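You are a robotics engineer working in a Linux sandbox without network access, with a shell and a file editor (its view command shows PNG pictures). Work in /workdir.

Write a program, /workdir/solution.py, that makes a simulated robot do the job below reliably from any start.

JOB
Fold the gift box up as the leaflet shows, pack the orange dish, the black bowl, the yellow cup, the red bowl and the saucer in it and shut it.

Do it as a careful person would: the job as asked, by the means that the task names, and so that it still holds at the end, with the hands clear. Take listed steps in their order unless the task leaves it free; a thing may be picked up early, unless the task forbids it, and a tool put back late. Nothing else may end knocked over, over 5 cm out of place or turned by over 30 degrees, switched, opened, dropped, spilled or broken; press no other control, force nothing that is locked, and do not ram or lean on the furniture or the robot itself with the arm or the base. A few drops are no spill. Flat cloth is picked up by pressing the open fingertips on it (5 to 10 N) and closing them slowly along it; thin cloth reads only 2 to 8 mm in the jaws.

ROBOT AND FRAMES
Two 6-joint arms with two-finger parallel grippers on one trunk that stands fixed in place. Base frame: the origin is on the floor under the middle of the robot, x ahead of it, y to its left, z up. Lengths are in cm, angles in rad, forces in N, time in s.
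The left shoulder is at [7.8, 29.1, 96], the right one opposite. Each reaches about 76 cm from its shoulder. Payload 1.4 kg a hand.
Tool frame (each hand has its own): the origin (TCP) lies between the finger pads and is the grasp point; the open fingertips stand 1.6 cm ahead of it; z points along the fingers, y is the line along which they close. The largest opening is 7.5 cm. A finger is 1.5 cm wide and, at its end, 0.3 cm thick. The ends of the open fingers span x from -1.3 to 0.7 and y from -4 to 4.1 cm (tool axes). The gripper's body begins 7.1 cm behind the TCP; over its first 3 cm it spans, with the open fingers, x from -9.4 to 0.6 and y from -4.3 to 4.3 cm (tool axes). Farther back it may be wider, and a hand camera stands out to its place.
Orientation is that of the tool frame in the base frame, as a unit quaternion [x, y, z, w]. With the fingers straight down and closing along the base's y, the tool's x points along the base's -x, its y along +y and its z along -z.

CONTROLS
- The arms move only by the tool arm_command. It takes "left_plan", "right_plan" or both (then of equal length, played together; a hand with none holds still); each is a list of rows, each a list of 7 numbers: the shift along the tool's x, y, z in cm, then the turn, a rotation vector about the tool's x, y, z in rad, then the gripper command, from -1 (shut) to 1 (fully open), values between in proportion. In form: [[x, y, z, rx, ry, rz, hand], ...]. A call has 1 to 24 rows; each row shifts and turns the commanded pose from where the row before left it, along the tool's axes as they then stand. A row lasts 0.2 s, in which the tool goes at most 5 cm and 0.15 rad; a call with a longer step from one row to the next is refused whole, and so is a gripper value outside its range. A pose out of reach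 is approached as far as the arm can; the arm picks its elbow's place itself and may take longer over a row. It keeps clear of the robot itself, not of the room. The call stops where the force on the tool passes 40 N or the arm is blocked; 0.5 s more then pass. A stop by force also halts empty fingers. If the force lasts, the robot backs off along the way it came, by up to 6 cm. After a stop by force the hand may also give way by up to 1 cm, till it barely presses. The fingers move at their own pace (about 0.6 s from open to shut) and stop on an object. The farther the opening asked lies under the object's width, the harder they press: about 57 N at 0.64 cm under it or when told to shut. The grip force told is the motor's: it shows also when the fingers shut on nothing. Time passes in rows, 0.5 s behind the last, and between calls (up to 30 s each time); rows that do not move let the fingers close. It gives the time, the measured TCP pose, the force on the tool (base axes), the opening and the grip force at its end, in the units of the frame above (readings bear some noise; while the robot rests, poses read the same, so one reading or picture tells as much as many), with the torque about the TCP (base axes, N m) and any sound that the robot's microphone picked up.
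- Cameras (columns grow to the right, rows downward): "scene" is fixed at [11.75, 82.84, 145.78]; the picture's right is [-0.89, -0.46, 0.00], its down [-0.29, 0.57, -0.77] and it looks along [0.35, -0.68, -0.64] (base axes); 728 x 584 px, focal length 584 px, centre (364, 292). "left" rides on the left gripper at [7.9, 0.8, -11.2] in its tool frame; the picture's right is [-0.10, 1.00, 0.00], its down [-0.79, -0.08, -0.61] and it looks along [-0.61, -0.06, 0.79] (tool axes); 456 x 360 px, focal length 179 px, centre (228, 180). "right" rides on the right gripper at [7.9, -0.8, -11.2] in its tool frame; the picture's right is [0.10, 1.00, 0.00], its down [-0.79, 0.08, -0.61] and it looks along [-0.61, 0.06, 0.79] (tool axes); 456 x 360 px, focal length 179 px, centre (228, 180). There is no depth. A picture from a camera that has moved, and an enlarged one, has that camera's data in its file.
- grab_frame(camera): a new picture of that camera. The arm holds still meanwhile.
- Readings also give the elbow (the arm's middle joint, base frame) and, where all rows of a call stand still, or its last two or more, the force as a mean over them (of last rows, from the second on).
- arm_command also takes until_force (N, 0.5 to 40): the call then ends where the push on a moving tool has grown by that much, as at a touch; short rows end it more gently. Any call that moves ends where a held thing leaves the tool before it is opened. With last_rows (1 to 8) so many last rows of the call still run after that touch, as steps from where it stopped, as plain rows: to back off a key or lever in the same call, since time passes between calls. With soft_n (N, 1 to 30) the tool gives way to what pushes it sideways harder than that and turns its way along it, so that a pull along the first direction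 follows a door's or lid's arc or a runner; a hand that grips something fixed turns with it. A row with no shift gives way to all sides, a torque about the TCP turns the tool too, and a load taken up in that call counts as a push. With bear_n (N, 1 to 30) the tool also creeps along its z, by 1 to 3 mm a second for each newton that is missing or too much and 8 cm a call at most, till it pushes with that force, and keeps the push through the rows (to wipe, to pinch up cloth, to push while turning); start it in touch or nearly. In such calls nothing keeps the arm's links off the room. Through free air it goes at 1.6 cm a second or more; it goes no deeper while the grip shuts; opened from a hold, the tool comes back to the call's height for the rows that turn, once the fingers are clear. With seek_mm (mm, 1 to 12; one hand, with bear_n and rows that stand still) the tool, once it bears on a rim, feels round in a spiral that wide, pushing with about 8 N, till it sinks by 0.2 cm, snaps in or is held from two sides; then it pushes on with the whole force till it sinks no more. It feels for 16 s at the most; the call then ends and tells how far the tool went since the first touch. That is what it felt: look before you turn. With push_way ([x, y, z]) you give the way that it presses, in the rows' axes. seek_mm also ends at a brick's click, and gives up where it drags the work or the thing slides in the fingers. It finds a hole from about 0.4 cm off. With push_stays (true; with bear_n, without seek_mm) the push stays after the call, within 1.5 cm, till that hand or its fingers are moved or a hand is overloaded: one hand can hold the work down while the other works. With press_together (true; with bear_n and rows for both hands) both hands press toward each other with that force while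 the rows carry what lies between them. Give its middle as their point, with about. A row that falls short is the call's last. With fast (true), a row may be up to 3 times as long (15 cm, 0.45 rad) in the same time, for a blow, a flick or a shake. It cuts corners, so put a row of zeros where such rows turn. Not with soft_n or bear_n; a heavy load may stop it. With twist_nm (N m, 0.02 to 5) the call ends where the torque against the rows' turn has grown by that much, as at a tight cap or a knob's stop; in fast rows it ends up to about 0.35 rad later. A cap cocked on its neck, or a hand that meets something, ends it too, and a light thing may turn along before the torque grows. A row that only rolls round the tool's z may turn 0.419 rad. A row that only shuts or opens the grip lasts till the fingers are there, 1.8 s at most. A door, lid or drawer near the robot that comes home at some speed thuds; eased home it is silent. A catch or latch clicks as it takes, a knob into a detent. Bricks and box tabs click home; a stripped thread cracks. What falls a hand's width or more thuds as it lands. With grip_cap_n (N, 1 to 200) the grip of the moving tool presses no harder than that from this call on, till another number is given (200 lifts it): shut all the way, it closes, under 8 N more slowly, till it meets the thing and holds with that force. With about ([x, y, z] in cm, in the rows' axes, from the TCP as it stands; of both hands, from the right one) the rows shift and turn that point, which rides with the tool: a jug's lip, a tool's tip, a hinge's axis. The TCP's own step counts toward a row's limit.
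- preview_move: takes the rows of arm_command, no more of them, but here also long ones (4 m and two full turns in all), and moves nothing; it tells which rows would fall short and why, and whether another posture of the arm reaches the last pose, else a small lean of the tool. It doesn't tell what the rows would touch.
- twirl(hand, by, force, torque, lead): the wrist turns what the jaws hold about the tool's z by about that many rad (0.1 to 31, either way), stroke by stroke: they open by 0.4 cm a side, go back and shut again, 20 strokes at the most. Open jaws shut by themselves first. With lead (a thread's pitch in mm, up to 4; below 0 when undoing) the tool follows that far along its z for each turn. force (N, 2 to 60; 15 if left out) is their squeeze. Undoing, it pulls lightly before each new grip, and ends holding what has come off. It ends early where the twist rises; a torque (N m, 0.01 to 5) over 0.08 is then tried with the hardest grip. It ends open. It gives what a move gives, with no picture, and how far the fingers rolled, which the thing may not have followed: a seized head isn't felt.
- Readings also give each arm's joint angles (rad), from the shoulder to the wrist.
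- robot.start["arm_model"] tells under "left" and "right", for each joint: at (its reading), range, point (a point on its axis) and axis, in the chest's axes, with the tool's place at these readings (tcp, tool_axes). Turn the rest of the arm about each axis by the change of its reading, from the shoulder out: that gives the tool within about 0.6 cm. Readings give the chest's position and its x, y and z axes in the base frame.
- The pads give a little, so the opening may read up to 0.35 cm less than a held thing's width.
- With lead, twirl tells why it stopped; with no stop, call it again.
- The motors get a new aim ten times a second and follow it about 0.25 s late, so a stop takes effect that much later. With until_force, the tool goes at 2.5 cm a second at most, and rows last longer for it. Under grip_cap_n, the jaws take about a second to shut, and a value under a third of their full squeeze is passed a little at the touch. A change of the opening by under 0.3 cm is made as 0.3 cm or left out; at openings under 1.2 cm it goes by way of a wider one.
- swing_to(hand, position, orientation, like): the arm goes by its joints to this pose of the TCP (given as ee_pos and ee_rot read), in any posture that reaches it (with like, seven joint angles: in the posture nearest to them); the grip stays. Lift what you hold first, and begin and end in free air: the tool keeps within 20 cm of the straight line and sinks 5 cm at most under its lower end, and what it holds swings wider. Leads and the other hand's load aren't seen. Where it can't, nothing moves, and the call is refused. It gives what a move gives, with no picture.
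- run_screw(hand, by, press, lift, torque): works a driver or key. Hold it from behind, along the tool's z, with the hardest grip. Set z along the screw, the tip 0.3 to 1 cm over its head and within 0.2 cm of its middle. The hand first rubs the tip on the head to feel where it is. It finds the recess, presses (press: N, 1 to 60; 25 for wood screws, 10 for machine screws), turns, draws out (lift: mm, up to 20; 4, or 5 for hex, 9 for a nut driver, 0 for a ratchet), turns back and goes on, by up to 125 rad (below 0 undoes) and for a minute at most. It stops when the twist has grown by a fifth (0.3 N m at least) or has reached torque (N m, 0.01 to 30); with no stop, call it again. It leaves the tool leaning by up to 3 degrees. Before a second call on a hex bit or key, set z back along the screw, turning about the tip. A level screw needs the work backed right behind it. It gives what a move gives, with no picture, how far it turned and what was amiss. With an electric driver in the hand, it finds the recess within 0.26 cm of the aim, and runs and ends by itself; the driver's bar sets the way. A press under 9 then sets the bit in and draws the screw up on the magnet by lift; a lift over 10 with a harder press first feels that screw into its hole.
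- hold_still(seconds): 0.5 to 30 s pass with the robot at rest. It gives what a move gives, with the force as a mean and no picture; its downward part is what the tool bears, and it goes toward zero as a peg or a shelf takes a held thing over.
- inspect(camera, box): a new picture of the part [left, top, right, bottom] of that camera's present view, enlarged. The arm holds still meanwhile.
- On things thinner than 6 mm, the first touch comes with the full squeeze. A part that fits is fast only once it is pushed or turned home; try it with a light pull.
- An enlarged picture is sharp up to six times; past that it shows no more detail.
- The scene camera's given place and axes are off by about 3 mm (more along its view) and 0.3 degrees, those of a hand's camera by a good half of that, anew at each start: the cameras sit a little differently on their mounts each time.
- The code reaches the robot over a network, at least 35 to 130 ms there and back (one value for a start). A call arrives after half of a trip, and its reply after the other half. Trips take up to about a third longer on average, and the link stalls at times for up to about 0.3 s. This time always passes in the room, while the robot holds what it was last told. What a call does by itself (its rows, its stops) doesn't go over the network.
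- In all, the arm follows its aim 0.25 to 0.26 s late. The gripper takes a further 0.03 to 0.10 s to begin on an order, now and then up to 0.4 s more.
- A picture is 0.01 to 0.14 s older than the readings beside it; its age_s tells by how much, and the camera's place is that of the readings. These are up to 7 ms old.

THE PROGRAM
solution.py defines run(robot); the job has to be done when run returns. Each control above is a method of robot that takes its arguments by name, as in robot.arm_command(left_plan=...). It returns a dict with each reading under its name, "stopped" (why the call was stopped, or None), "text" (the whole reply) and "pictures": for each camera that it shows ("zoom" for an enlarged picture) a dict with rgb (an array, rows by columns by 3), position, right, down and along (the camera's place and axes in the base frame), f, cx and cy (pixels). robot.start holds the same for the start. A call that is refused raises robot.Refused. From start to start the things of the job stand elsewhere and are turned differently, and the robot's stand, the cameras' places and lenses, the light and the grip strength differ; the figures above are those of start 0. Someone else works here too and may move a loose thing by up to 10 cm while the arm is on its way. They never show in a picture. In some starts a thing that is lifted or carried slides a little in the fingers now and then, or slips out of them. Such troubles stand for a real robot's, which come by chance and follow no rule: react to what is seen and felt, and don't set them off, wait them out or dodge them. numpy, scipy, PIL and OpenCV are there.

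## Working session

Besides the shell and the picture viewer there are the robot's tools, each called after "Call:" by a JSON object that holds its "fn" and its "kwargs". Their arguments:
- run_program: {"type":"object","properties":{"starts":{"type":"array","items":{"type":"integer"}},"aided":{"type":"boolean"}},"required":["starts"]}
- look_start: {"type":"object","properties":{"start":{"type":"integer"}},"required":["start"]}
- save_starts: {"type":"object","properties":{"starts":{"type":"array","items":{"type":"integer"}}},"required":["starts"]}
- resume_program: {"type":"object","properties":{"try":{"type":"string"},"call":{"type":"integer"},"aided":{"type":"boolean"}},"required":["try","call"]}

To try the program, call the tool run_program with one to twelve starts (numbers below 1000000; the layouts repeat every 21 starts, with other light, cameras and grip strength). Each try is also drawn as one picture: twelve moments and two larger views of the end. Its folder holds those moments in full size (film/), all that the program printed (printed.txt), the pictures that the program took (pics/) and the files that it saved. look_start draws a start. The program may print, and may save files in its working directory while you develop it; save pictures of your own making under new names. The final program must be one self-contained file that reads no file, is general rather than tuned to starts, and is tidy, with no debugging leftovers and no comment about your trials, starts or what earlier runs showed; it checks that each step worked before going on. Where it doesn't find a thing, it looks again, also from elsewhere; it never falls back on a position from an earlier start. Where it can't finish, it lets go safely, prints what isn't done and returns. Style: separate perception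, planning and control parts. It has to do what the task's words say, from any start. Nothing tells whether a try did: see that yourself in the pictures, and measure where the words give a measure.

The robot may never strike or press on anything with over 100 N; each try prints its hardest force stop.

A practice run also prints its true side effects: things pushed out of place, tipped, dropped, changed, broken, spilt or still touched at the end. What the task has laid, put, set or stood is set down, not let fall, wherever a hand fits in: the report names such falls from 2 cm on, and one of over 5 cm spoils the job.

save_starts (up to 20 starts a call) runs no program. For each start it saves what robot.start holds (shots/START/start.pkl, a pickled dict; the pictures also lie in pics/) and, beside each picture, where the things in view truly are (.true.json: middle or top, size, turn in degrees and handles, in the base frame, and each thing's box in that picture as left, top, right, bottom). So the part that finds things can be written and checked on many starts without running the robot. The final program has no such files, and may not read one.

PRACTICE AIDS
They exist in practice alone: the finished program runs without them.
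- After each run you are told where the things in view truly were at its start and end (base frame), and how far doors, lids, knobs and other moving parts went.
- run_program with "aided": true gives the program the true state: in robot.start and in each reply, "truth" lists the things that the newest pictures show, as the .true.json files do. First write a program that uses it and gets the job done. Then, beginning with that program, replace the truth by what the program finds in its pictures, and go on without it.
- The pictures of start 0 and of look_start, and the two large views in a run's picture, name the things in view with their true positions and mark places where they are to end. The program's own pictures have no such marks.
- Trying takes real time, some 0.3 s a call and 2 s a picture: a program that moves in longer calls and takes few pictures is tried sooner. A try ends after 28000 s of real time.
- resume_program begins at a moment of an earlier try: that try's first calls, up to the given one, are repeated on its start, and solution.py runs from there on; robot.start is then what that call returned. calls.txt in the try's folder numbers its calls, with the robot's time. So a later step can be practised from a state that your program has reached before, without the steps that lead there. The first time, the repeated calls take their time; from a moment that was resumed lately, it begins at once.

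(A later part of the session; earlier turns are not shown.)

```bash
cd /workdir && cat src/c_see.py; sed -n 296,345p src/f_job.py
```

```text
# ======================================================================================
# Perception: the box, and the errors of arms and cameras
# ======================================================================================

def rim_samples(spacing=0.6):
    """Points on the panels' rims: panel, place, outward normal, and the crease they lie on."""
    rows = []
    loops = [(name, panel.outline, 1) for name, panel in PANELS.items()]
    loops += [("floor", np.array(slot), -1) for slot in SLOTS]
    for name, outline, sense in loops:
        for a, b in zip(outline, np.roll(outline, -1, 0)):
            length = np.linalg.norm(b - a)
            count = int(length / spacing)
            normal = vec(b[1] - a[1], a[0] - b[0]) / length
            if inside(outline, ((a + b) / 2 + 0.02 * normal)[None])[0] == (sense > 0):
                normal = -normal
            for i in range(count):
                point = a + (b - a) * (i + 0.5) / count
                beyond = (point + 0.05 * normal)[None]
                crease = 0
                for other, panel in PANELS.items():
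                    if other != name and sense > 0 and inside(panel.outline, beyond)[0]:
                        crease = max(NAMES.index(other), NAMES.index(name))
                rows.append((NAMES.index(name), *point, 0, *normal, 0, crease))
    rows = np.array(rows)
    return rows[:, 0].astype(int), rows[:, 1:4], rows[:, 4:7], rows[:, 7].astype(int)


RIM_PANEL, RIM_POINT, RIM_NORMAL, RIM_CREASE = rim_samples()


def carried_by(name):
    """Indices of a panel and of all that hang on it."""
    group = [name]
    for other, panel in PANELS.items():
        if panel.parent in group:
            group.append(other)
    return [NAMES.index(n) for n in group]


CARRIED = {name: np.isin(np.arange(len(NAMES)), carried_by(name)) for name in NAMES}
CARD_CHROMA = vec(0.27, -0.38)      # log(R / G) and log(B / G) of brown card in white light


class View:
    """A picture with its camera, whose pose is corrected by a small twist about a pivot."""

    def __init__(self, picture, pivot, twist_per_state):
        self.rgb = np.asarray(picture["rgb"])
        self.log = np.log(cv2.GaussianBlur(self.rgb.astype(np.float32), (0, 0), 0.7) + 6)
        self.given_at = np.array(picture["position"], float)
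        self.given_rot = axes(picture["along"], picture["right"])
        self.f = float(picture["f"])
        self.centre = vec(picture["cx"], picture["cy"]) - 0.5
        self.pivot = pivot
        self.twist_per_state = twist_per_state
        self.hidden = np.zeros(self.rgb.shape[:2], np.uint8)
        self.card = CARD_CHROMA

    def correct(self, state):
        twist = self.twist_per_state @ state
        spin = turn(twist[3:])
        self.rot = spin @ self.given_rot
        self.moved_pivot = self.pivot + twist[:3]
        self.at = self.moved_pivot + spin @ (self.given_at - self.pivot)

    def project(self, points):
        """Pixels and depths of points."""
        local = (np.asarray(points, float) - self.at) @ self.rot
        depth = local[..., 2]
        return self.centre + self.f * local[..., :2] / np.maximum(depth, 0.5)[..., None], depth

    def scale(self, box):
        """Pixels to the centimetre at the box."""
        return self.f / np.linalg.norm(self.at - box.point(UP))

    def on_level(self, pixels, height):
        """Where the rays of pixels meet a level plane."""
        flat = (np.asarray(pixels, float) - self.centre) / self.f
        rays = np.concatenate([flat, np.ones_like(flat[..., :1])], -1) @ self.rot.T
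        return self.at + rays * ((height - self.at[2]) / np.minimum(rays[..., 2:], -1e-3))

    def hide(self, hull, grow):
        """Marks what a convex body covers."""
        pixels, depth = self.project(hull)
        if depth.min() > 1.0:
            outline = cv2.convexHull(np.clip(pixels, -5000, 5000).astype(np.int32))
            cv2.fillConvexPoly(self.hidden, outline, 1)
            cv2.polylines(self.hidden, [outline], True, 1, max(1, int(2 * grow * self.f / depth.mean())))

    def shows(self, points, border=3):
        pixels, depth = self.project(points)
        height, width = self.hidden.shape
        column, row = np.round(pixels).astype(int).T
        within = ((depth > 3) & (column >= border) & (column < width - border)
                  & (row >= border) & (row < height - border))
        return within & (self.hidden[row.clip(0, height - 1), column.clip(0, width - 1)] == 0)

    def sample(self, image, pixels):
        pixels = pixels.astype(np.float32)
        return cv2.remap(image, pixels[..., 0], pixels[..., 1], cv2.INTER_LINEAR,
                         borderMode=cv2.BORDER_REPLICATE)


def chroma(log):
    return np.stack([log[..., 0] - log[..., 1], log[..., 2] - log[..., 1]], -1)


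def card_likeness(log, card):
    off = chroma(log) - card
    along = off @ unit(card)
    across = off @ unit((card[1], -card[0]))
    return np.exp(-0.5 * ((along / 0.2) ** 2 + (across / 0.09) ** 2))


def rough_card_likeness(log):
    """The same for card under any light."""
    off = chroma(log) - CARD_CHROMA
    along, across = off @ unit(CARD_CHROMA), off @ unit((CARD_CHROMA[1], -CARD_CHROMA[0]))
    return np.exp(-0.5 * ((along / 0.2) ** 2 + (across / 0.11) ** 2))


def visible_rims(box, view, wanted=None):
    """The rim points on the faces that the camera sees: index, place and normal in the picture."""
    frames = box.frames()
    rots = np.array([frames[n][0] for n in NAMES])
    shifts = np.array([frames[n][1] for n in NAMES])
    folded = np.array([True] + [abs(box.angles[n]) > 0.6 for n in NAMES[1:]])
    keep = folded[RIM_CREASE] if wanted is None else folded[RIM_CREASE] & wanted[RIM_PANEL]
    index = np.flatnonzero(keep)
    rot = rots[RIM_PANEL[index]]
    points = np.einsum("nij,nj->ni", rot, RIM_POINT[index]) + shifts[RIM_PANEL[index]]
    normals = np.einsum("nij,nj->ni", rot, RIM_NORMAL[index])
    sight = view.at - points
    facing = np.einsum("ni,ni->n", sight, rot[:, :, 2]) / np.linalg.norm(sight, axis=1)
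    points = points + np.sign(facing)[:, None] * rot[:, :, 2] * CARD / 2
    concave = (RIM_CREASE[index] > 0) & (facing > 0)
    points = points - concave[:, None] * normals * CARD / 2
    good = view.shows(points) & (np.abs(facing) > 0.1)
    for k, name in enumerate(NAMES):
        eye = (view.at - shifts[k]) @ rots[k]
        spot = (points - 0.1 * normals - shifts[k]) @ rots[k]
        behind = good & (spot[:, 2] * np.sign(eye[2]) < -0.05) & (RIM_PANEL[index] != k)
        if behind.any():
            part = (spot[behind, 2] / (spot[behind, 2] - eye[2]))[:, None]
            good[behind] = ~inside(PANELS[name].outline, (spot[behind] * (1 - part) + eye * part)[:, :2])
    index, points, normals, rot = index[good], points[good], normals[good], rot[good]
    pixels = view.project(points)[0]
    along = view.project(points + 0.1 * np.cross(rot[:, :, 2], normals))[0] - pixels
    across = np.stack([along[:, 1], -along[:, 0]], 1) / (np.linalg.norm(along, axis=1)[:, None] + 1e-9)
    outward = view.project(points + 0.1 * normals)[0] - pixels
    across *= np.sign(np.einsum("ni,ni->n", across, outward))[:, None]
    return index, points, pixels, across


def edge_strength(view, pixels, across, reach):
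    """How much each place on the normals looks like the end of a card face, within +-reach px."""
    steps = np.arange(-reach - 3, reach + 4)
    line = pixels[:, None] + steps[None, :, None] * across[:, None]
    along = np.stack([across[:, 1], -across[:, 0]], 1)[:, None]
    log = sum(view.sample(view.log, line + k * along) for k in (-1.5, 0, 1.5)) / 3
    step = log[:, 4:-2] - log[:, 2:-4]
    contrast = np.abs(step.mean(2)) + np.linalg.norm(chroma(step), axis=2)
    strength = card_likeness(log[:, :-6], view.card) * contrast / (contrast + 0.25)
    return strength * (view.sample(view.hidden, line[:, 3:-3]) == 0)


def learn_card_colour(box, view):
    """Takes the card's colour in this picture from where the box should be."""
    _, _, pixels, across = visible_rims(box, view)
    if len(pixels) > 10:
        log = view.sample(view.log, pixels[:, None] - across[:, None] * vec(4, 9, 15)[:, None])
        log = log.reshape(-1, 3)
        colours = chroma(log)[np.linalg.norm(chroma(log) - CARD_CHROMA, axis=1) < 0.28]
        if len(colours) > 20:
            view.card = np.median(colours, 0)


def match_rims(box, view, reach, wanted=None):
    """Pairs rim points with edges in the picture: index, point, normal, miss (px) and weight."""
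    index, points, pixels, across = visible_rims(box, view, wanted)
    if len(index) == 0:
        return index, points, across, np.zeros(0), np.zeros(0)
    strength = edge_strength(view, pixels, across, reach + 1)
    middle = strength[:, 1:-1]
    peaks = middle * (middle >= strength[:, :-2]) * (middle >= strength[:, 2:])
    offsets = np.arange(-reach, reach + 1)
    best = (peaks * np.exp(-0.5 * (offsets / reach) ** 2)).argmax(1)
    rows = np.arange(len(index))
    low, top, high = (strength[rows, best + k] for k in range(3))
    miss = offsets[best] + np.clip(0.5 * (high - low) / (2 * top - low - high + 1e-6), -0.5, 0.5)
    weight = np.clip((peaks[rows, best] - 0.12) / 0.3, 0, 1) * np.where(RIM_CREASE[index] > 0, 0.3, 1)
    return index, points, across, miss, weight


def rim_support(box, view, wanted, slack):
    """Evidence for a state of the box: rim points within a slack of edges count for it, the others against."""
    index, _, pixels, across = visible_rims(box, view, wanted)
    if len(index) == 0:
        return 0.0
    reach = int(np.clip(round(slack * view.scale(box)), 1, 8))
    strength = edge_strength(view, pixels, across, reach).max(1)
    return float(((np.minimum(strength, 0.6) - 0.2) * np.where(RIM_CREASE[index], 0.3, 1)).sum())


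def card_or_table(view):
    """For each pixel 1 where it shows card, -1 where it shows the green table, and else 0."""
    table = chroma(view.log)[..., 0] < view.card[0] - 0.33
    return ((card_likeness(view.log, view.card) > 0.4).astype(np.float32) - table) * (view.hidden == 0)


def silhouette(box, view):
    mask = np.zeros(view.hidden.shape, np.uint8)
    for name, (rot, shift) in box.frames().items():
        cv2.fillPoly(mask, [view.project(PANELS[name].outline @ rot[:, :2].T + shift)[0].round().astype(np.int32)], 1)
    return mask


def misfit_area(box, view):
    """The square centimetres of card seen clearly beside the box's silhouette, and of table seen within it."""
    mask, kinds, scale = silhouette(box, view), card_or_table(view), view.scale(box)
    beside, within = (cv2.distanceTransform(part, cv2.DIST_L2, 3) / scale for part in (1 - mask, mask))
    return (((kinds > 0) & (beside > 0.4) & (beside < 3)).sum() + ((kinds < 0) & (within > 0.4)).sum()) / scale ** 2


def silhouette_points(box, view):
    """Points that should look like card (+1), and points of the table round it that shouldn't (-1)."""
    card = card_points(box)[::4]
    grid = np.array(list(itertools.product(np.arange(-19, 19.1, 1.5), np.arange(-25, 40, 1.5), [0])))
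    table = grid @ box.rot.T + box.point((0, 0, 0))
    table = table[cKDTree(card[:, :2]).query(table[:, :2])[0] < 5]
    free = np.ones(len(table), bool)
    for name, (rot, shift) in box.frames().items():
        eye, spot = (view.at - shift) @ rot, (table - shift) @ rot
        part = (spot[:, 2] / (spot[:, 2] - eye[2]))[:, None]
        free &= ~inside(PANELS[name].outline, (spot * (1 - part) + eye * part)[:, :2])
    return np.vstack([card, table[free]]), np.repeat([1.0, -1.0], [len(card), free.sum()])


def silhouette_scores(box, view, points, signs, likeness, changes):
    """How well the card's silhouette fits, for many twists of the camera with shifts of the box."""
    spins = Rotation.from_rotvec(changes[:, 3:6]).as_matrix()
    yaws = Rotation.from_rotvec(changes[:, 8:9] * UP).as_matrix()
    middle = box.point((0, 0, 0))
    centres = middle + changes[:, 6:9] * vec(1, 1, 0) - view.moved_pivot - changes[:, :3]
    moved = ((points - middle) @ yaws.swapaxes(1, 2) + centres[:, None]) @ spins + view.moved_pivot
    pixels, depth = view.project(moved)
    values = cv2.remap(likeness, *pixels.astype(np.float32).transpose(2, 0, 1), cv2.INTER_NEAREST) * (depth > 3)
    return (values * signs + 0.5 * (values == 0)).sum(1)


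class Fit:
    """An estimate from one picture, with its distance from the prior and the rim points that bear it out."""

    def __init__(self, mean, cov, surprise, index, found):
        self.mean, self.cov, self.surprise, self.index, self.found = mean, cov, surprise, index, found

    def judge(self, box, view, suspects):
        """Rates the fit, and tells which panels are astray in it and which it shows clearly."""
        cut, misfit = RIM_CREASE[self.index] == 0, misfit_area(box, view)
        visible, matched, borne = (np.bincount(RIM_PANEL[self.index[part]], minlength=len(NAMES))
                                   for part in (cut, cut & self.found, self.found))
        self.matched, self.share, self.misfit = matched.sum(), matched.sum() / (visible.sum() + 3), misfit
        self.merit = 3 * matched.sum() - 2 * visible.sum() - self.surprise - 2 * misfit
        self.astray = [name for name in NAMES[1:] if name in suspects and misfit > 8
                       or matched[CARRIED[name]].sum() < 0.55 * visible[CARRIED[name]].sum() - 3]
        in_view = view.shows(card_points(box))
        self.seen = {name for name, part in CARRIED.items() if name not in self.astray
                     and borne[part].sum() >= 8 and in_view[part[CARD_PANEL]].mean() > 0.33}


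class Belief:
    """Joint estimate, with covariance, of the box and of the errors of arms and scene camera.

    An arm's part holds joint offsets (6), a shift (3), sag under its own weight (3), give under
    load (6) and a local remainder (6) that fades as the arm moves on.
    """

    ARM = {"left": slice(0, 24), "right": slice(24, 48)}
    SCENE = slice(48, 54)
    INDEX = {name: 54 + i for i, name in enumerate(["x", "y", "yaw"] + NAMES[1:])}
    LOCAL_SPREAD, SCENE_SPREAD = np.repeat([0.13, 0.004], 3), np.repeat([0.35, 0.005], 3)

    def __init__(self):
        arm = np.concatenate([[0.01] * 3, [0.05] * 3, [1.0] * 3, [0.02] * 3, [0.06] * 6, self.LOCAL_SPREAD])
        spread = np.concatenate([arm, arm, self.SCENE_SPREAD, [9, 10, 0.35], [0.003] * 14])
        self.mean = np.zeros(len(spread))
        self.mean[self.INDEX["x"]] = 43.0       # the box is first looked for in front of the robot
        self.cov = np.diag(spread ** 2)
        self.locked, self.contents = False, {}
        self.unseen = set()                     # creases that have changed since a picture showed them
        self.guesses = []                       # shapes that they may have made, with the spreads of their angles
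        self.rumours = []                       # unexpected shapes seen only once, with the cameras' places
        for part in self.ARM.values():
            self.mean[part][12:18] = 0.1
< truncated lines 297-318 >
...nge):
        local = np.arange(self.ARM[hand].stop - 6, self.ARM[hand].stop)
        keep = math.exp(-np.linalg.norm(joint_change * vec(2, 2, 2, 1, 1, 0.5)) / 1.0)
        self.mean[local] *= keep
        self.cov[local] *= keep
        self.cov[:, local] *= keep
        self.cov[local, local] += (1 - keep ** 2) * self.LOCAL_SPREAD ** 2

    @property
    def box(self):
        value = {name: float(self.mean[i]) for name, i in self.INDEX.items()}
        return Box(value.pop("x"), value.pop("y"), value.pop("yaw"), value, self.locked, self.contents)

    def spread(self, name):
        index = [self.INDEX[crease] for crease in creases_of(name)]
        return math.sqrt(self.cov[np.ix_(index, index)].sum())

    def unsure(self):
        return [name for name in NAMES[1:] if name != "wall top" and self.spread(name) > 0.06]

    def expect(self, name, value, spread):
        """Starts a quantity anew from a guess."""
        i = self.INDEX[name]
        self.mean[i], self.cov[i], self.cov[:, i] = value, 0, 0
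        self.cov[i, i] = spread ** 2

    def expect_angles(self, box, spreads):
        for name, spread in spreads.items():
            self.expect(name, box.angles[name], spread)

    def loosen(self, name, spread):
        self.cov[self.INDEX[name], self.INDEX[name]] += spread ** 2

    def loosen_place(self, shift):
        for name, spread in (("x", shift), ("y", shift), ("yaw", shift / 12)):
            self.loosen(name, spread)

    def slid(self, place):
        """The box has been taken to about a place."""
        for name, value, spread in zip(("x", "y", "yaw"), place, (1.0, 1.0, 0.08)):
            self.expect(name, value, spread)

    def lock(self):
        """The tabs have clicked, which squares the front wall and the sides; the inner wall may be a little high."""
        self.locked = True
        for name in ("front wall", "near side", "far side", "near front ear", "far front ear"):
            self.expect(name, 89.5 * DEG, 1.5 * DEG)
        self.expect("wall top", 81 * DEG, 0.5 * DEG)
        self.expect("inner wall", 98 * DEG, 0.5 * DEG)

    def search(self, view, seed=0):
        """Moves the estimate to where the card's silhouette fits the picture, however far that is."""
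        view.correct(self.mean)
        box, generator = self.box, np.random.default_rng(seed)
        points, signs = silhouette_points(box, view)
        likeness = np.tanh(2 * np.log(rough_card_likeness(view.log) / 0.25 + 1e-3)) * (view.hidden == 0)
        rows = np.vstack([view.twist_per_state, np.eye(len(self.mean))[[self.INDEX[k] for k in ("x", "y", "yaw")]]])
        prior = rows @ self.cov @ rows.T + 1e-10 * np.eye(9)
        root, mean, cov = np.linalg.cholesky(prior), np.zeros(9), 2.5 * np.eye(9)
        for count in (1200, 500, 400, 300, 300, 300, 300):
            draws = generator.multivariate_normal(mean, cov, count)
            scores = silhouette_scores(box, view, points, signs, likeness.astype(np.float32), draws @ root.T)
            best = draws[np.argsort(dot(draws, draws) - scores)[:35]]
            mean, cov = best.mean(0), 1.2 * np.cov(best.T) + 0.1 * cov
        self.mean = self.mean + self.cov @ rows.T @ np.linalg.solve(prior, root @ mean)

    def rim_rows(self, box, view, span, wanted):
        """Linearised equations from a view, the visible rim points and which of them lie on edges."""
        reach = int(np.clip(span * view.scale(box), 2, 40))
        index, points, across, miss, weight = match_rims(box, view, reach, wanted)
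        pixels, depth = view.project(points)
        lateral = dot(across, pixels - view.centre)
        grad = np.column_stack([view.f * across, -lateral]) / depth[:, None] @ view.rot.T
        rows = np.hstack([-grad, np.cross(grad, points - view.moved_pivot)]) @ view.twist_per_state
        rows[:, self.INDEX["x"]], rows[:, self.INDEX["y"]] = grad[:, 0], grad[:, 1]
        rows[:, self.INDEX["yaw"]] = np.cross(points - box.point(UP), grad)[:, 2]
        frames = box.frames()
        for name in NAMES[1:]:
            rot, shift = frames[name]
            moment = np.cross(points - rot @ PANELS[name].hinge - shift, grad) @ (rot @ PANELS[name].axis)
            rows[:, self.INDEX[name]] = moment * CARRIED[name][RIM_PANEL[index]]
        noise = np.hypot(0.5, 0.06 * view.f / depth)
        found = (weight > np.where(RIM_CREASE[index], 0.15, 0.3)) & (np.abs(miss) < 2.5 * noise)
        return rows / noise[:, None], miss / noise, weight, np.maximum(1, 0.3 * reach / noise), index, found

    def fit(self, view, prior, span, wanted=None):
        """Draws the model onto the edges that lie within span cm of it."""
        precision = np.linalg.inv(self.cov)
        spans = [span]
        while spans[-1] > 0.26:
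            spans.append(max(0.25, spans[-1] * 0.75))
        for span in [spans[0]] + spans + [0.25]:
            view.correct(self.mean)
            rows, miss, weight, width, index, found = self.rim_rows(self.box, view, span, wanted)
            step = np.zeros(len(prior))
            for _ in range(3):
                trust = 0.25 * weight * np.minimum(width, 3) / (width ** 2 + (miss - rows @ step) ** 2)
                normal = (rows.T * trust) @ rows + precision
                step = np.linalg.solve(normal, (rows.T * trust) @ miss + precision @ (prior - self.mean))
            self.mean = self.mean + step
        view.correct(self.mean)
        cov = np.linalg.inv(normal)
        return Fit(self.mean, (cov + cov.T) / 2, (self.mean - prior) @ precision @ (self.mean - prior), index, found)

    def scan(self, view, names, known):
        """Tries the angles of one crease, or of two in a row, and takes the best supported."""
        box, kinds, gap = self.box, card_or_table(view), 0.25 * len(names)
        grids = [np.arange(-0.1, 1.65 if name == "front wall" else 2.2,
                           gap / max(4.0, PANELS[name].length * {"back wall": 3, "front wall": 1.7}.get(name, 1)))
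                 for name in names]
        shapes = [box.copy(**dict(zip(names, angles))) for angles in itertools.product(*grids)]
        scores = np.array([0.5 * cv2.sumElems(kinds * silhouette(shape, view))[0] / view.scale(box) ** 2
                           - sum(2 * math.log1p(((shape.angles[name] - box.angles[name]) / self.spread(name)) ** 2 / 4)
                                 for name in names) for shape in shapes])
        best = max(np.argsort(-scores)[:130],
                   key=lambda k: scores[k] + rim_support(shapes[k], view, CARRIED[names[0]] & known, 0.6 * gap))
        for name in names:
            self.mean[self.INDEX[name]] = shapes[best].angles[name]

    def attempt(self, view, prior, span, tried):
        """Fits the panels whose angles are known, then finds the others, unless that fit has been tried before."""
        unsure = self.unsure()

        def known():
            return ~np.any([CARRIED[name] for name in unsure] + [np.zeros(len(NAMES), bool)], 0)

        view.correct(self.mean)
        learn_card_colour(self.box, view)
        fit = self.fit(view, prior, span, known())
        marks = view.project(card_points(self.box)[CARD_PANEL == 0])[0]
        if any(np.abs(marks - other).mean() < 0.1 * view.scale(self.box) for other in tried):
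            return None
        tried.append(marks)
        if unsure:
            while unsure:
                names = [unsure.pop(0)]
                if names == ["front wall"] and "inner wall" in unsure:
                    names.append(unsure.pop(unsure.index("inner wall")))
                self.scan(view, names, known())
            fit = self.fit(view, prior, 0.5)
        fit.judge(self.box, view, self.unseen)
        return fit

    def best_fit(self, view):
        """The best of some fits from several beginnings; the belief is left as it was."""
        prior, fits, tried = self.mean, [], []
        for seed, span in enumerate((0.8, 0.8, 1.3, 0.5)):
            self.mean = prior.copy()
            if seed:
                self.search(view, seed)
            if fit := self.attempt(view, prior, span, tried):
                fits.append(fit)
                if fit.share > 0.88 and fit.surprise < 25 and (seed or fit.matched > 120):
                    break
        self.mean = prior
        return max(fits, key=lambda fit: fit.merit)

    def guessing(self, box, spreads):
        """A copy of the belief in which some creases start anew from those of a box."""
        other = copy.deepcopy(self)
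        other.expect_angles(box, spreads)
        return other

    def doubting(self, astray):
        """A copy of the belief in which the creases that could have led some panels astray are all but unknown."""
        other = copy.deepcopy(self)
        for name in astray:
            if name not in FRONT + LID and PANELS[name].parent in astray:
                continue
            for crease in chain_of(name):
                if not (self.locked and crease in FRONT):
                    guess = (25 * DEG, 15 * DEG) if crease == "wall top" else (self.box.angles[crease], 40 * DEG)
                    other.expect(crease, *guess)
        return other

    def changed(self, names, guesses):
        """Some creases have changed, perhaps to one of some guesses."""
        self.unseen, self.guesses, self.rumours = set(names), guesses, []
        if guesses:
            self.expect_angles(*guesses[0])

    def open_guesses(self):
        return self.guesses if self.unseen else []

    def credits(self, fit, prior, view):
        """An untouched crease is taken to have turned far only once pictures from two places show that."""
        touched = self.unseen | set(prior.unsure())
        turned = [self.INDEX[name] for name in NAMES[1:]
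                  if not touched & set(chain_of(name)) and abs(fit.mean - prior.mean)[self.INDEX[name]] > 15 * DEG]
        if not turned or any(np.abs(fit.mean - mean)[turned].max() < 12 * DEG
                             and np.linalg.norm(view.given_at - place) > 10 for mean, place in self.rumours):
            return True
        self.rumours.append((fit.mean, view.given_at))
        return False

    def update(self, view, least_share=0.7):
        """Takes in a picture, under the best of the open guesses; where it doesn't show the box, nothing changes."""
        priors = [self.guessing(*guess) for guess in self.open_guesses()] or [self]
        fit, prior = max(((prior.best_fit(view), prior) for prior in priors), key=lambda pair: pair[0].merit)
        if fit.astray and fit.matched >= 30:
            other = prior.doubting(fit.astray).best_fit(view)
            if (other.merit > fit.merit + 20 and other.matched - other.misfit > fit.matched - fit.misfit + 10
                    and self.credits(other, prior, view)):
                fit = other
        good = fit.matched >= 30 and fit.share >= least_share and fit.surprise < 80
        self.last_fit = fit
        if good:
            self.mean, self.cov = fit.mean, fit.cov
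            self.unseen -= fit.seen
            if (np.abs(self.mean[self.SCENE]) > 3.5 * self.SCENE_SPREAD).any():
                self.forget_scene_camera()
        view.correct(self.mean)
        return good

    def forget_scene_camera(self):
        """Only a false fit can have made its error that large."""
        self.mean[self.SCENE], self.cov[self.SCENE], self.cov[:, self.SCENE] = 0, 0, 0
        self.cov[self.SCENE, self.SCENE] = np.diag(self.SCENE_SPREAD ** 2)

    def take_in(self, views, known):
        """Takes in pictures, the clearest first, and that one beyond doubt if none has shown the box yet.

        Returns those that show it.
        """
        shown = []
        for view in sorted(views, key=lambda view: -self.best_fit(view).merit):
            if self.update(view, 0.7 if known or shown else 0.85):
                shown.append(view)
        return shown

    def find_again(self, view):
        """Takes in a picture that shows the box clearly, though some way from where it was believed to be."""
        before = self.mean.copy(), self.cov.copy()
        self.loosen_place(5.0)
        if self.update(view, 0.8) and self.last_fit.matched >= 70:
            return True
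        self.mean, self.cov = before
        view.correct(self.mean)
        return False
                task.goals(box, task.way.style)[0].point - self.arms[hand].point())).place)
        for each, (holding, _) in holds.items():
            self.lift(each, 8, holding.opening)
        self.review(hand, [])

    def prise(self, task):
        hand, style = self.get_ready(task, 4)
        arm, crease = self.arms[hand], task.section(self.box, style)
        self.land(hand, task.landing(crease, task.GAP))
        taken, squeezing = task.landing(crease, 0.0), crease.length - 1.2
        self.insist(hand, [taken.but(opening=squeezing)], 4, dwell=6, grip_cap_n=task.squeeze)
        foot = max(0.0, task.FOOT + arm.opening + 0.15 - taken.opening)
        first = crease.pinch(crease.rest, foot, task.press, task.thrust)
        error = (arm.point(first.at) - first.point) * vec(1, 1, 0)

        def rolled(begin, end, step):
            return [crease.pinch(angle, foot, task.press, task.thrust).but(error, opening=squeezing)
                    for angle in (begin, *steps(begin, end, step))]

        angle, peak = crease.rest, crease.rest + crease.roll
        while arm.squeeze > 1.5 and angle < peak:
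            begin, angle = angle, min(angle + task.ROLL / 2 + DEG, peak)
            self.insist(hand, rolled(begin, angle, 1.5 * DEG), 4)
        if arm.squeeze > 1.5:
            self.wait(4)
        crease.rest = rest = max(crease.rest, kept_angle(angle))
        path = rolled(angle, rest + 5 * DEG, 4 * DEG)
        path += [path[-1].but(opening=min(arm.opening + gap, FULL_OPENING), force=-8 * UP)
                 for gap in (0.0, 0.4, 0.8, 1.4)]
        self.insist(hand, path + [unloaded(path[-1]), unloaded(path[-1]).but(4 * UP)], 6)
        self.expect(task.name, 0.8 * rest, 10 * DEG, 0.4)
        self.review(hand, [task.name])

    def bend(self, task):
        hand, style = self.get_ready(task, 4.5)
        crease = task.section(self.box, style)
        bite = task.bite(crease)
        self.rig.settle(hand, crease.fork(crease.rest, bite, 0, 0.7, 0.7), speed=8)
        self.insist(hand, [crease.fork(crease.rest, bite, task.PRESS)], 4, dwell=2, grip_cap_n=200)
        self.insist(hand, [crease.fork(angle, bite, task.PRESS) for angle in steps(crease.rest, task.peak, 5 * DEG)], 5)
        self.wait(5)
        crease.rest = rest = max(crease.rest, kept_angle(task.peak))
        path = [crease.fork(angle, bite, 4) for angle in steps(task.peak, rest, 6 * DEG)]
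        path += [crease.fork(rest, bite, 0, gap / 2, gap) for gap in steps(0, 1.6, 0.25)]
        self.insist(hand, path + [path[-1].but((bite + 3) * UP)], 7)
        self.expect(task.name, rest, 10 * DEG, 1.0)
        self.review(hand, [task.name])

    def flatten(self, task):
        hand, style = self.get_ready(task, 5)
```

View /workdir/tmp/s.png

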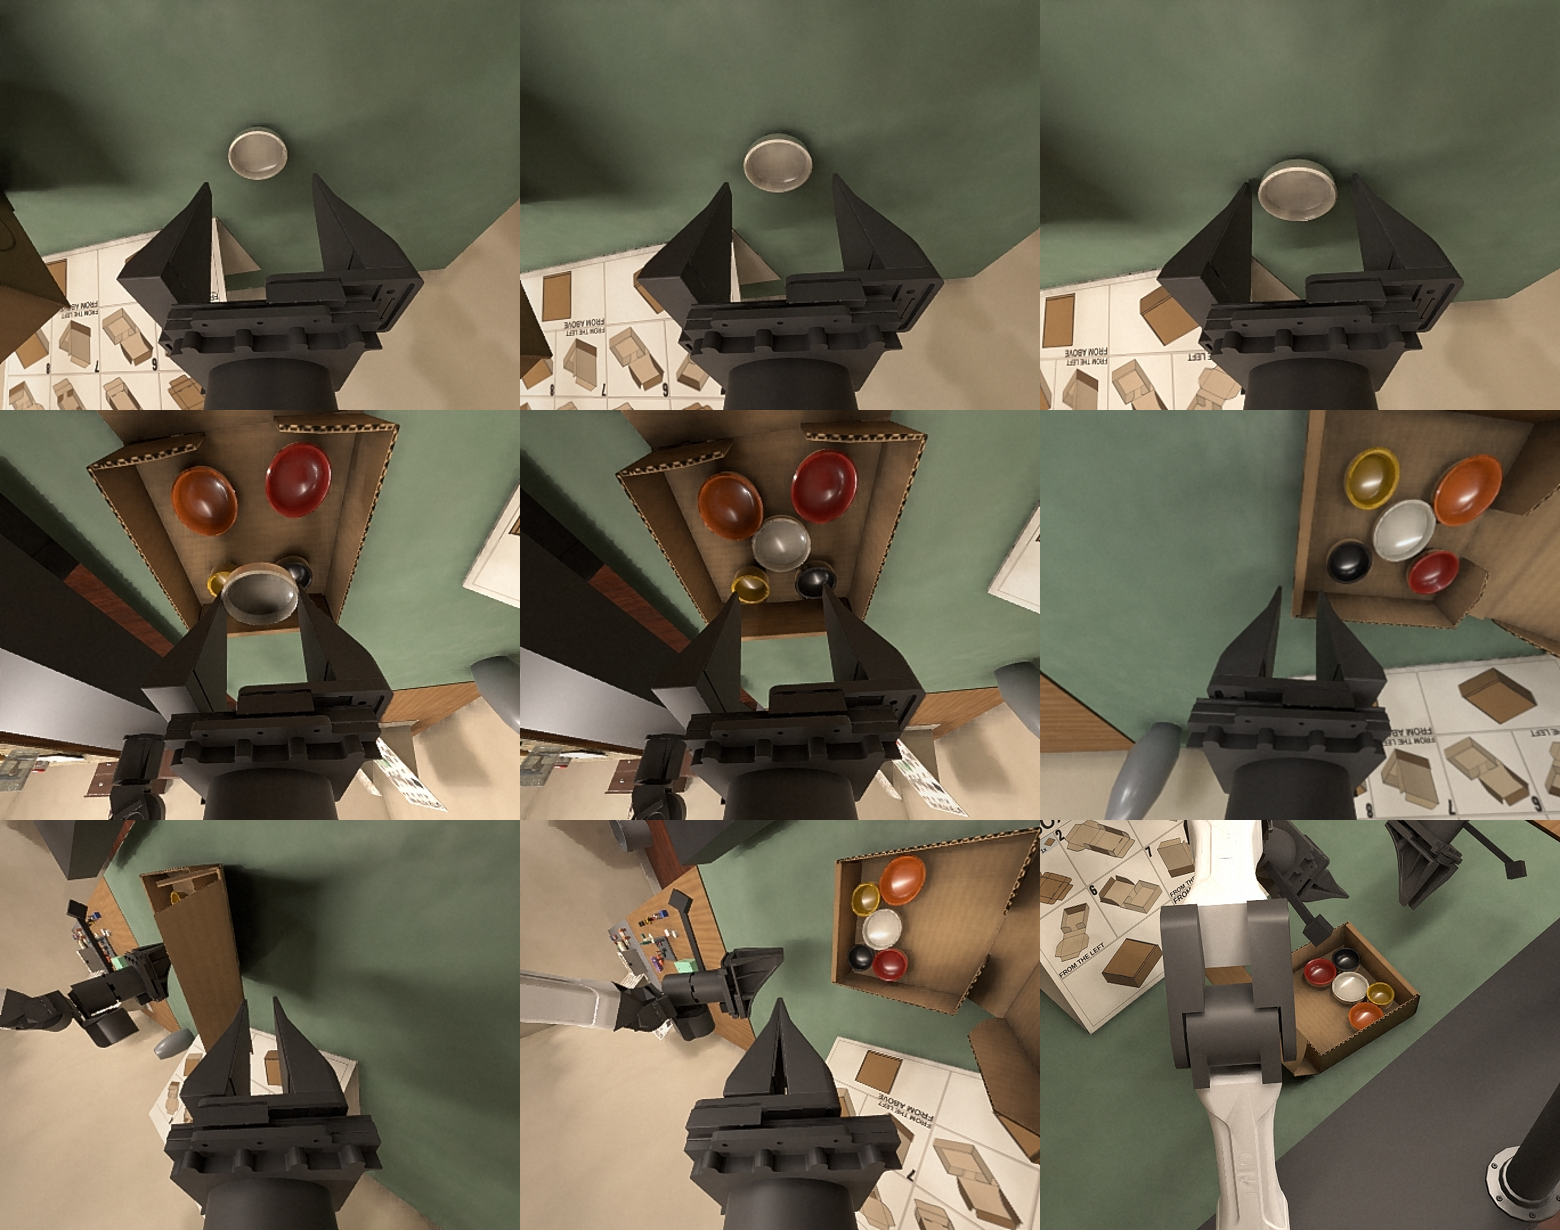

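```bash
cd /workdir && grep -n "^class\|^def" src/d_plan.py; sed -n '/^class Lift/,$p' src/d_plan.py; sed -n '/def review_result/,/^    def [a-z_]*(self, task):/p' src/f_job.py | head -20
```

```text
11:class Goal:
39:def unloaded(goal):
43:class Section:
114:class Task:
160:class Hold(Task):
190:class Steady(Hold):
208:class Drag(Hold):
218:class Slide(Steady):
227:class Fold(Task):
264:class Prise(Fold):
302:class Bend(Fold):
324:class Flatten(Fold):
364:class Swing(Fold):
394:def with_front(box, *degrees):
398:class Roll(Fold):
416:class Raise(Roll):
463:class Break(Roll):
510:class Tuck(Roll):
563:class Pinch(Tuck):
578:class Seat(Roll):
603:class Lift(Fold):
640:class Push(Fold):
686:class Shoehorn(Steady):
715:class Shut(Push):
734:class Press(Hold):
752:class Grasp(Task):
801:class Nip(Grasp):
825:class Park(Grasp):
837:class Draw(Nip):
849:class Pack(Park):
884:class Nudge(Hold):
910:def next_task(box, attempts):
class Lift(Fold):
    """Begins to fold the back wall up, lifting the lid by its flap."""

    holding = Steady()
    touched, chain, RESULTS = ["flap"], LID, [(12, 5, 6)]
    OUT, FLEX = 2.0, 4 * DEG
    PULL = 3.5          # keeps the lid's own crease straight

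    def __init__(self, peak=46 * DEG):
        super().__init__("back wall", peak)

    def styles(self, box):
        return itertools.product((-3, 0, 3), (1, -1), LEANS)

    def outcome(self, box):
        return box.copy(**{"back wall": 13 * DEG, "lid": 5 * DEG})

    def shape(self, box, angle):
        flex = self.FLEX * min(1.0, (angle - box.fold("back wall")) / (13 * DEG))
        return box.copy(**{"back wall": angle, "lid": box.fold("lid") + flex})

    def shapes(self, box):
        return [self.shape(box, angle) for angle in self.angles(box)]

    def goal(self, box, style, angle, opening=0.0):
        flap = Section(self.shape(box, angle), "flap", *style)
        goal = flap.grip(flap.rest, self.OUT, opening)
        return goal if opening else goal.but(force=1.2 * flap.up + self.PULL * flap.out)

    def goals(self, box, style):
        first, *others = self.angles(box)
        return [self.goal(box, style, first, 2.4)] + [self.goal(box, style, angle) for angle in others]

    def ready(self, goal, distance):
        return unloaded(goal).backed(distance)


class Push(Fold):
    """Pushes the lifted lid up with shut fingers, which folds the back wall."""

    holding = Steady()
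    touched, chain, RESULTS = ["lid", "flap"], LID, [(46, 8, 7)]

    def __init__(self, peak=100 * DEG):
        super().__init__("lid", peak)

    def styles(self, box):
        return itertools.product((-3, 0, 3), (1, -1), LEANS[1:-1], vec(-33, -45) * DEG)

    def rest(self, box):
        """The lid's angle to the table."""
        return box.fold("back wall") + box.fold("lid")

    def outcome(self, box):
        return box.copy(**{"back wall": 46 * DEG, "lid": 8 * DEG})

    def shape(self, box, angle):
        back = min(SQUARE, box.fold("back wall") + 0.85 * (angle - self.rest(box)))
        return box.copy(**{"back wall": back, "lid": angle - back})

    def angles(self, box):
        return np.linspace(self.rest(box), self.peak, 3)

    def shapes(self, box):
        return [self.shape(box, angle) for angle in self.angles(box)]

    def goal(self, box, style, angle):
        """The fingers' side against the lid's end at first, their tips on its face later."""
        wall = Section(box, "back wall", *style)
        corner = self.shape(box, angle).hinge("flap")[0] + style[0] * wall.axis
        finger = wall.spin(max(angle, SQUARE + wall.roll))
        bite = np.interp(angle / DEG, (120, 150), (3.2, 5.5))
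        return Goal(corner - finger @ (bite * wall.out + (CARD + wall.corner) * UP),
                    wall.spin(wall.roll) @ wall.upright, TIP, 0.0, 1.5 * wall.spin(angle)[:, 2])

    def goals(self, box, style):
        first, *others = [self.goal(box, style, angle) for angle in self.angles(box)]
        return [first.but(-unit(first.force))] + others

    def ready(self, goal, distance):
        return unloaded(goal).backed(distance)


class Shoehorn(Steady):
    """Holds the front wall and leans away from the lid, so that the flap lands on the inner finger.

    As the hand rolls up again, that finger guides the flap in behind the wall.
    """

    touched = Steady.touched + ["flap"]
    WIDE, STEEP = 48 * DEG, 24 * DEG

    def styles(self, box):
        return itertools.product([(x, -8.33) for x in (-3.5, 0, 3.5)], [vec(0, lean, 0) for lean in LEANS[2:-2]],
                                 (0, math.pi))

    def snug(self, lean):
        """The opening at which the inner finger lies on the wall's top."""
        return 0.98 * math.cos(lean) + 1.9 * math.sin(lean)

    def leaning(self, box, style, lean, slack=0.0, press=0.0):
        """The outer fingertip stays on the wall's face."""
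        upright, opening = super().goals(box, style)[0].rot, self.snug(lean) + slack
        outer = vec(0, -np.sign(upright[:, 1] @ box.rot[:, 1]), 0)
        return Goal(box.point((style[0][0], -8.82, 3.45)), turn(box.rot[:, 0] * lean) @ upright,
                    TIP + outer * opening / 2, opening, -press * UP)

    def goals(self, box, style):
        wide, steep = (self.leaning(box, style, lean) for lean in (self.WIDE, self.STEEP))
        return 3 * super().goals(box, style) + [wide, wide, steep, wide.backed(4)]


class Shut(Push):
    """Pushes the raised lid over and down."""

    holding = Shoehorn()
    UPRIGHT = 118 * DEG         # up to here the lid would tip the box if that weren't held fast
    LANDED, GUIDED = 157 * DEG, 170 * DEG
    RESULTS = (90, 90, 2), (80, 75, 8), (60, 40, 10)

    def __init__(self):
        super().__init__(math.pi)

    def outcome(self, box):
        return box.copy(**{"back wall": SQUARE, "lid": SQUARE, "flap": SQUARE})

    def angles(self, box):
        first = self.rest(box)
        return [first, max(first, 95 * DEG), max(first, self.UPRIGHT), 138 * DEG, self.LANDED, 166 * DEG, self.peak]


class Press(Hold):
    """Presses a lid home that has sprung up a little."""

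    name, touched, chain, RESULTS = "lid", ["lid", "flap"], LID, Shut.RESULTS

    def __init__(self):
        super().__init__([(x, -4) for x in (-3, 0, 3)], 12.0)

    def outcome(self, box):
        return Shut().outcome(box)

    def shapes(self, box):
        return [self.outcome(box)]

    def goals(self, box, style):
        return [super().goals(box, style)[0].but(5.1 * UP)]


class Grasp(Task):
    """Has the jaws round a dish that stands at one of some spots, given in the box frame.

    The hand leans toward a heading, about the line along which it closes.
    """

    BITE = 1.1          # of the fingertips beyond the rim
    LOOKS = True        # whether the hand's camera has to see the dish
    IN_SIGHT = 0.6      # how well it should see it between the open jaws

    def __init__(self, name, spots, spare):
        self.name, self.dish, self.spots = name, DISHES[name], spots
        self.width = 2 * self.dish.radius
        self.opening = min(FULL_OPENING, self.width + spare)

    def styles(self, box):
        return itertools.product(self.spots, np.arange(24) * 15 * DEG, vec(-8, 0, 12, 24, 32, 40) * DEG)

    def grip(self, style):
        """What can't change while the dish is held."""
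        return style[2]

    def awkwardness(self, style):
        return abs(style[2])

    def kind_of(self, style):
        return round(style[1] / (45 * DEG)) % 8, round(style[2] / (25 * DEG))

    def trust(self, lean):
        """The weight of that last sighting: a leaning hand's camera sees the dish edge on."""
        return 1.0 if lean < 18 * DEG else 0.4

    def blindness(self, goal, points):
        parts, dish = np.linspace(0, 0.9, 16), goal.point
        eyes = np.array([goal.backed(back).tcp + goal.rot @ CAMERA_PLACE for back in (0, 3, 6)])
        rays = eyes[:, None] + parts[:, None] * (dish - eyes[:, None])
        gaps = cKDTree(points).query(rays)[0] if len(points) else math.inf
        return 4.0 * (self.LOOKS and np.any(gaps < 0.6 + 1.6 * parts))

    def goal(self, centre, heading, lean):
        """The pads at the rim of a dish whose foot is at a point of the base frame."""
        return Goal(centre + (self.dish.height - 0.1) * UP, rz(heading) @ ry(-lean) @ DOWN,
                    TIP - self.BITE * vec(0.3, 0, 1), self.opening)

    def goals(self, box, style):
        goal = self.goal(box.point(style[0]), box.yaw + style[1], *style[2:])
        return [goal, goal.but(7 * UP)]


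class Nip(Grasp):
    """Has the jaws astride the wall of a dish, which lets the hand lean farther."""

    IN_SIGHT = 0.2

    def __init__(self, name, spots, leans):
        super().__init__(name, spots, 0.0)
        self.width, self.opening, self.leans = 0.3, 1.9, leans

    def styles(self, box):
        return itertools.product(self.spots, np.arange(24) * 15 * DEG, self.leans, (1, -1))

    def grip(self, style):
        return style[3]

    def trust(self, lean):
        return 1.0

    def goal(self, centre, heading, lean, flip):
        rim = centre + rz(heading) @ vec(0.15 - self.dish.radius, 0, self.dish.height)
        bite = (self.dish.height - 0.15 - (self.opening / 2 + 0.25) * math.sin(48 * DEG)) / math.cos(48 * DEG)
        return Goal(rim, rz(heading) @ ry(-lean) @ axes(-UP, (0, flip, 0)), TIP - bite * UP, self.opening)


class Park(Grasp):
    """Puts a dish, which is taken in a way that the planner sets, somewhere else on the table."""

    LOOKS = False

    def __init__(self, name, spots):
        super().__init__(name, spots, 1.5)

    def taking(self, box, centre):
        return Grasp(self.name, [box.local(centre)], 2.6)


class Draw(Nip):
    """Brings a far dish nearer, holding it by its wall."""

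    LOOKS = False

    def __init__(self, name, spots):
        super().__init__(name, spots, [DISHES[name].flare])

    def taking(self, box, centre):
        return Nip(self.name, [box.local(centre)], vec(40, 48, 56) * DEG)


class Pack(Park):
    """Puts a dish in a free corner of the box, or the last one in the middle."""

    MIDDLE, HALF = vec(0, 0.5), vec(6.3, 7.0)       # of the floor that the wings and the flap leave free
    LAST = list(DISHES)[-1]
    brush = 0.4

    def __init__(self, name, box):
        radius = DISHES[name].radius
        corner = unit(self.HALF - radius) * (radius + DISHES[self.LAST].radius + 0.8)
        slots = [corner * (x, y) for x in (-1, 1) for y in (-1, 1)] + [vec(0, 0)] * (name == self.LAST)
        self.dish = DISHES[name]
        spots = sorted((self.eased(self.MIDDLE + slot, box) for slot in slots), key=lambda row: -row[0])
        Grasp.__init__(self, name, [spot for gap, spot in spots if gap > min(0.1, spots[0][0] - 0.1)], 0.7)

    def gaps(self, spots, box):
        """How clear of the other dishes and of the floor's rim the dish is at some spots."""
        gaps = np.minimum((self.HALF + 0.6 - np.abs(spots[:, :2] - self.MIDDLE)).min(1) - self.dish.radius, 0.6)
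        for name, centre in box.contents.items():
            gaps = np.minimum(gaps, np.linalg.norm(spots - centre, axis=1) - self.dish.radius - DISHES[name].radius)
        return gaps

    def eased(self, slot, box):
        """The best gap and its spot, at or near a slot."""
        spots = level_grid(vec(*slot, CARD), (1.6, 1.61), 0.2).reshape(-1, 3)
        gaps = self.gaps(spots, box)
        best = np.argmax(gaps - 0.2 * np.linalg.norm(spots[:, :2] - slot, axis=1))
        return gaps[best], spots[best]

    def outcome(self, box):
        box = box.copy()
        box.contents[self.name] = min(self.spots, key=lambda spot: (spot[1], spot[0]))
        return box


class Nudge(Hold):
    """Draws a packed dish out of the lid's way, with the shut fingertips inside it."""

    brush = 0.4

    def __init__(self, name, box):
        start, radius, others = box.contents[name], DISHES[name].radius, box.without(name)
        super().__init__([tuple(start[:2])], 0.0)
        spots = level_grid(vec(*Pack.MIDDLE, CARD), Pack.HALF - radius, 0.2).reshape(-1, 3)
        merit = Pack(name, others).gaps(spots, others) - 0.3 * np.linalg.norm(spots - start, axis=1)
        self.name, self.spot = name, spots[merit.argmax()]
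        self.stroke = self.spot - start + unit(self.spot - start) * (radius - 1.3)

    def shapes(self, box):
        return [box.without(self.name)]

    def outcome(self, box):
        box = box.copy()
        box.contents[self.name] = self.spot
        return box

    def goals(self, box, style):
        within = super().goals(box, style)[0].but(UP)
        return [within, within.but(box.rot @ self.stroke), within.but(7 * UP)]


def next_task(box, attempts):
    """What the leaflet and the packing ask for next; None when the box is shut."""
    angle = {name: value / DEG for name, value in box.angles.items()}
    ears = [f"{side} {end} ear" for end in ("front", "back") for side in ("near", "far")]

    def erect(name, least, peak):
        """A panel that keeps springing back too far is folded farther each time, and less is asked of it."""
        if angle[name] < 13:
            return Prise(name, box)
        if angle[name] < 48:
            return Bend(name, 112 * DEG)
        again = min(attempts[f"flatten the {name}"], 4)
        return Flatten(name, min(peak + 3 * again, 174) * DEG) if angle[name] < least - 2 * again else None

    def steps_in_order():
        if not box.locked:
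            rolled = box.fold("inner wall") / DEG
            if angle["front wall"] < 30 and rolled < 45:
                yield erect("near side", 0, 0)
                if rolled < 9:
                    yield Prise("inner wall", box)
                least = 83 if max(angle[ear] for ear in ears) < 40 else 70
                yield from (erect(side, least, 162) for side in ("far side", "near side"))
                yield from (Swing(ear, 148 * DEG) for ear in ears
                            if angle[ear] < 84 - 3 * attempts[f"swing the {ear}"])
                yield Raise()
            if rolled < 140:
                yield Break() if rolled < 45 else Tuck()
            yield Pinch() if attempts[str(Pinch())] < attempts[str(Seat())] else Seat()
        if angle["wall top"] < 85:
            yield Seat()
        lid = angle["back wall"] + angle["lid"]
        if lid < 8:
            yield from (erect(wing, 90, 168) for wing in ("near wing", "far wing"))
            yield erect("flap", 68, 132)
        if lid < 30:
            yield Lift() if lid < 8 or angle["back wall"] < 9 - 2 * attempts[str(Lift())] else Push()
        yield from (Pack(name, box) for name in DISHES if name not in box.contents)
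        if lid < 90:
            yield from (Nudge(name, box) for name in box.in_lids_way() if attempts[f"nudge the {name}"] < 3)
        if lid < 175 - attempts[str(Press())]:
            yield Shut() if lid < 150 else Press()

    return next(filter(None, steps_in_order()), None)
    def review_result(self, hand, task, spread=0):
        """Tells which shape a task has left a chain of creases in; with a spread, it may be as it was."""
        self.belief.loosen_place(0.4)
        self.review(hand, task.chain[:1], task.guesses(self.box, spread))

    def raise_front(self, task):
```

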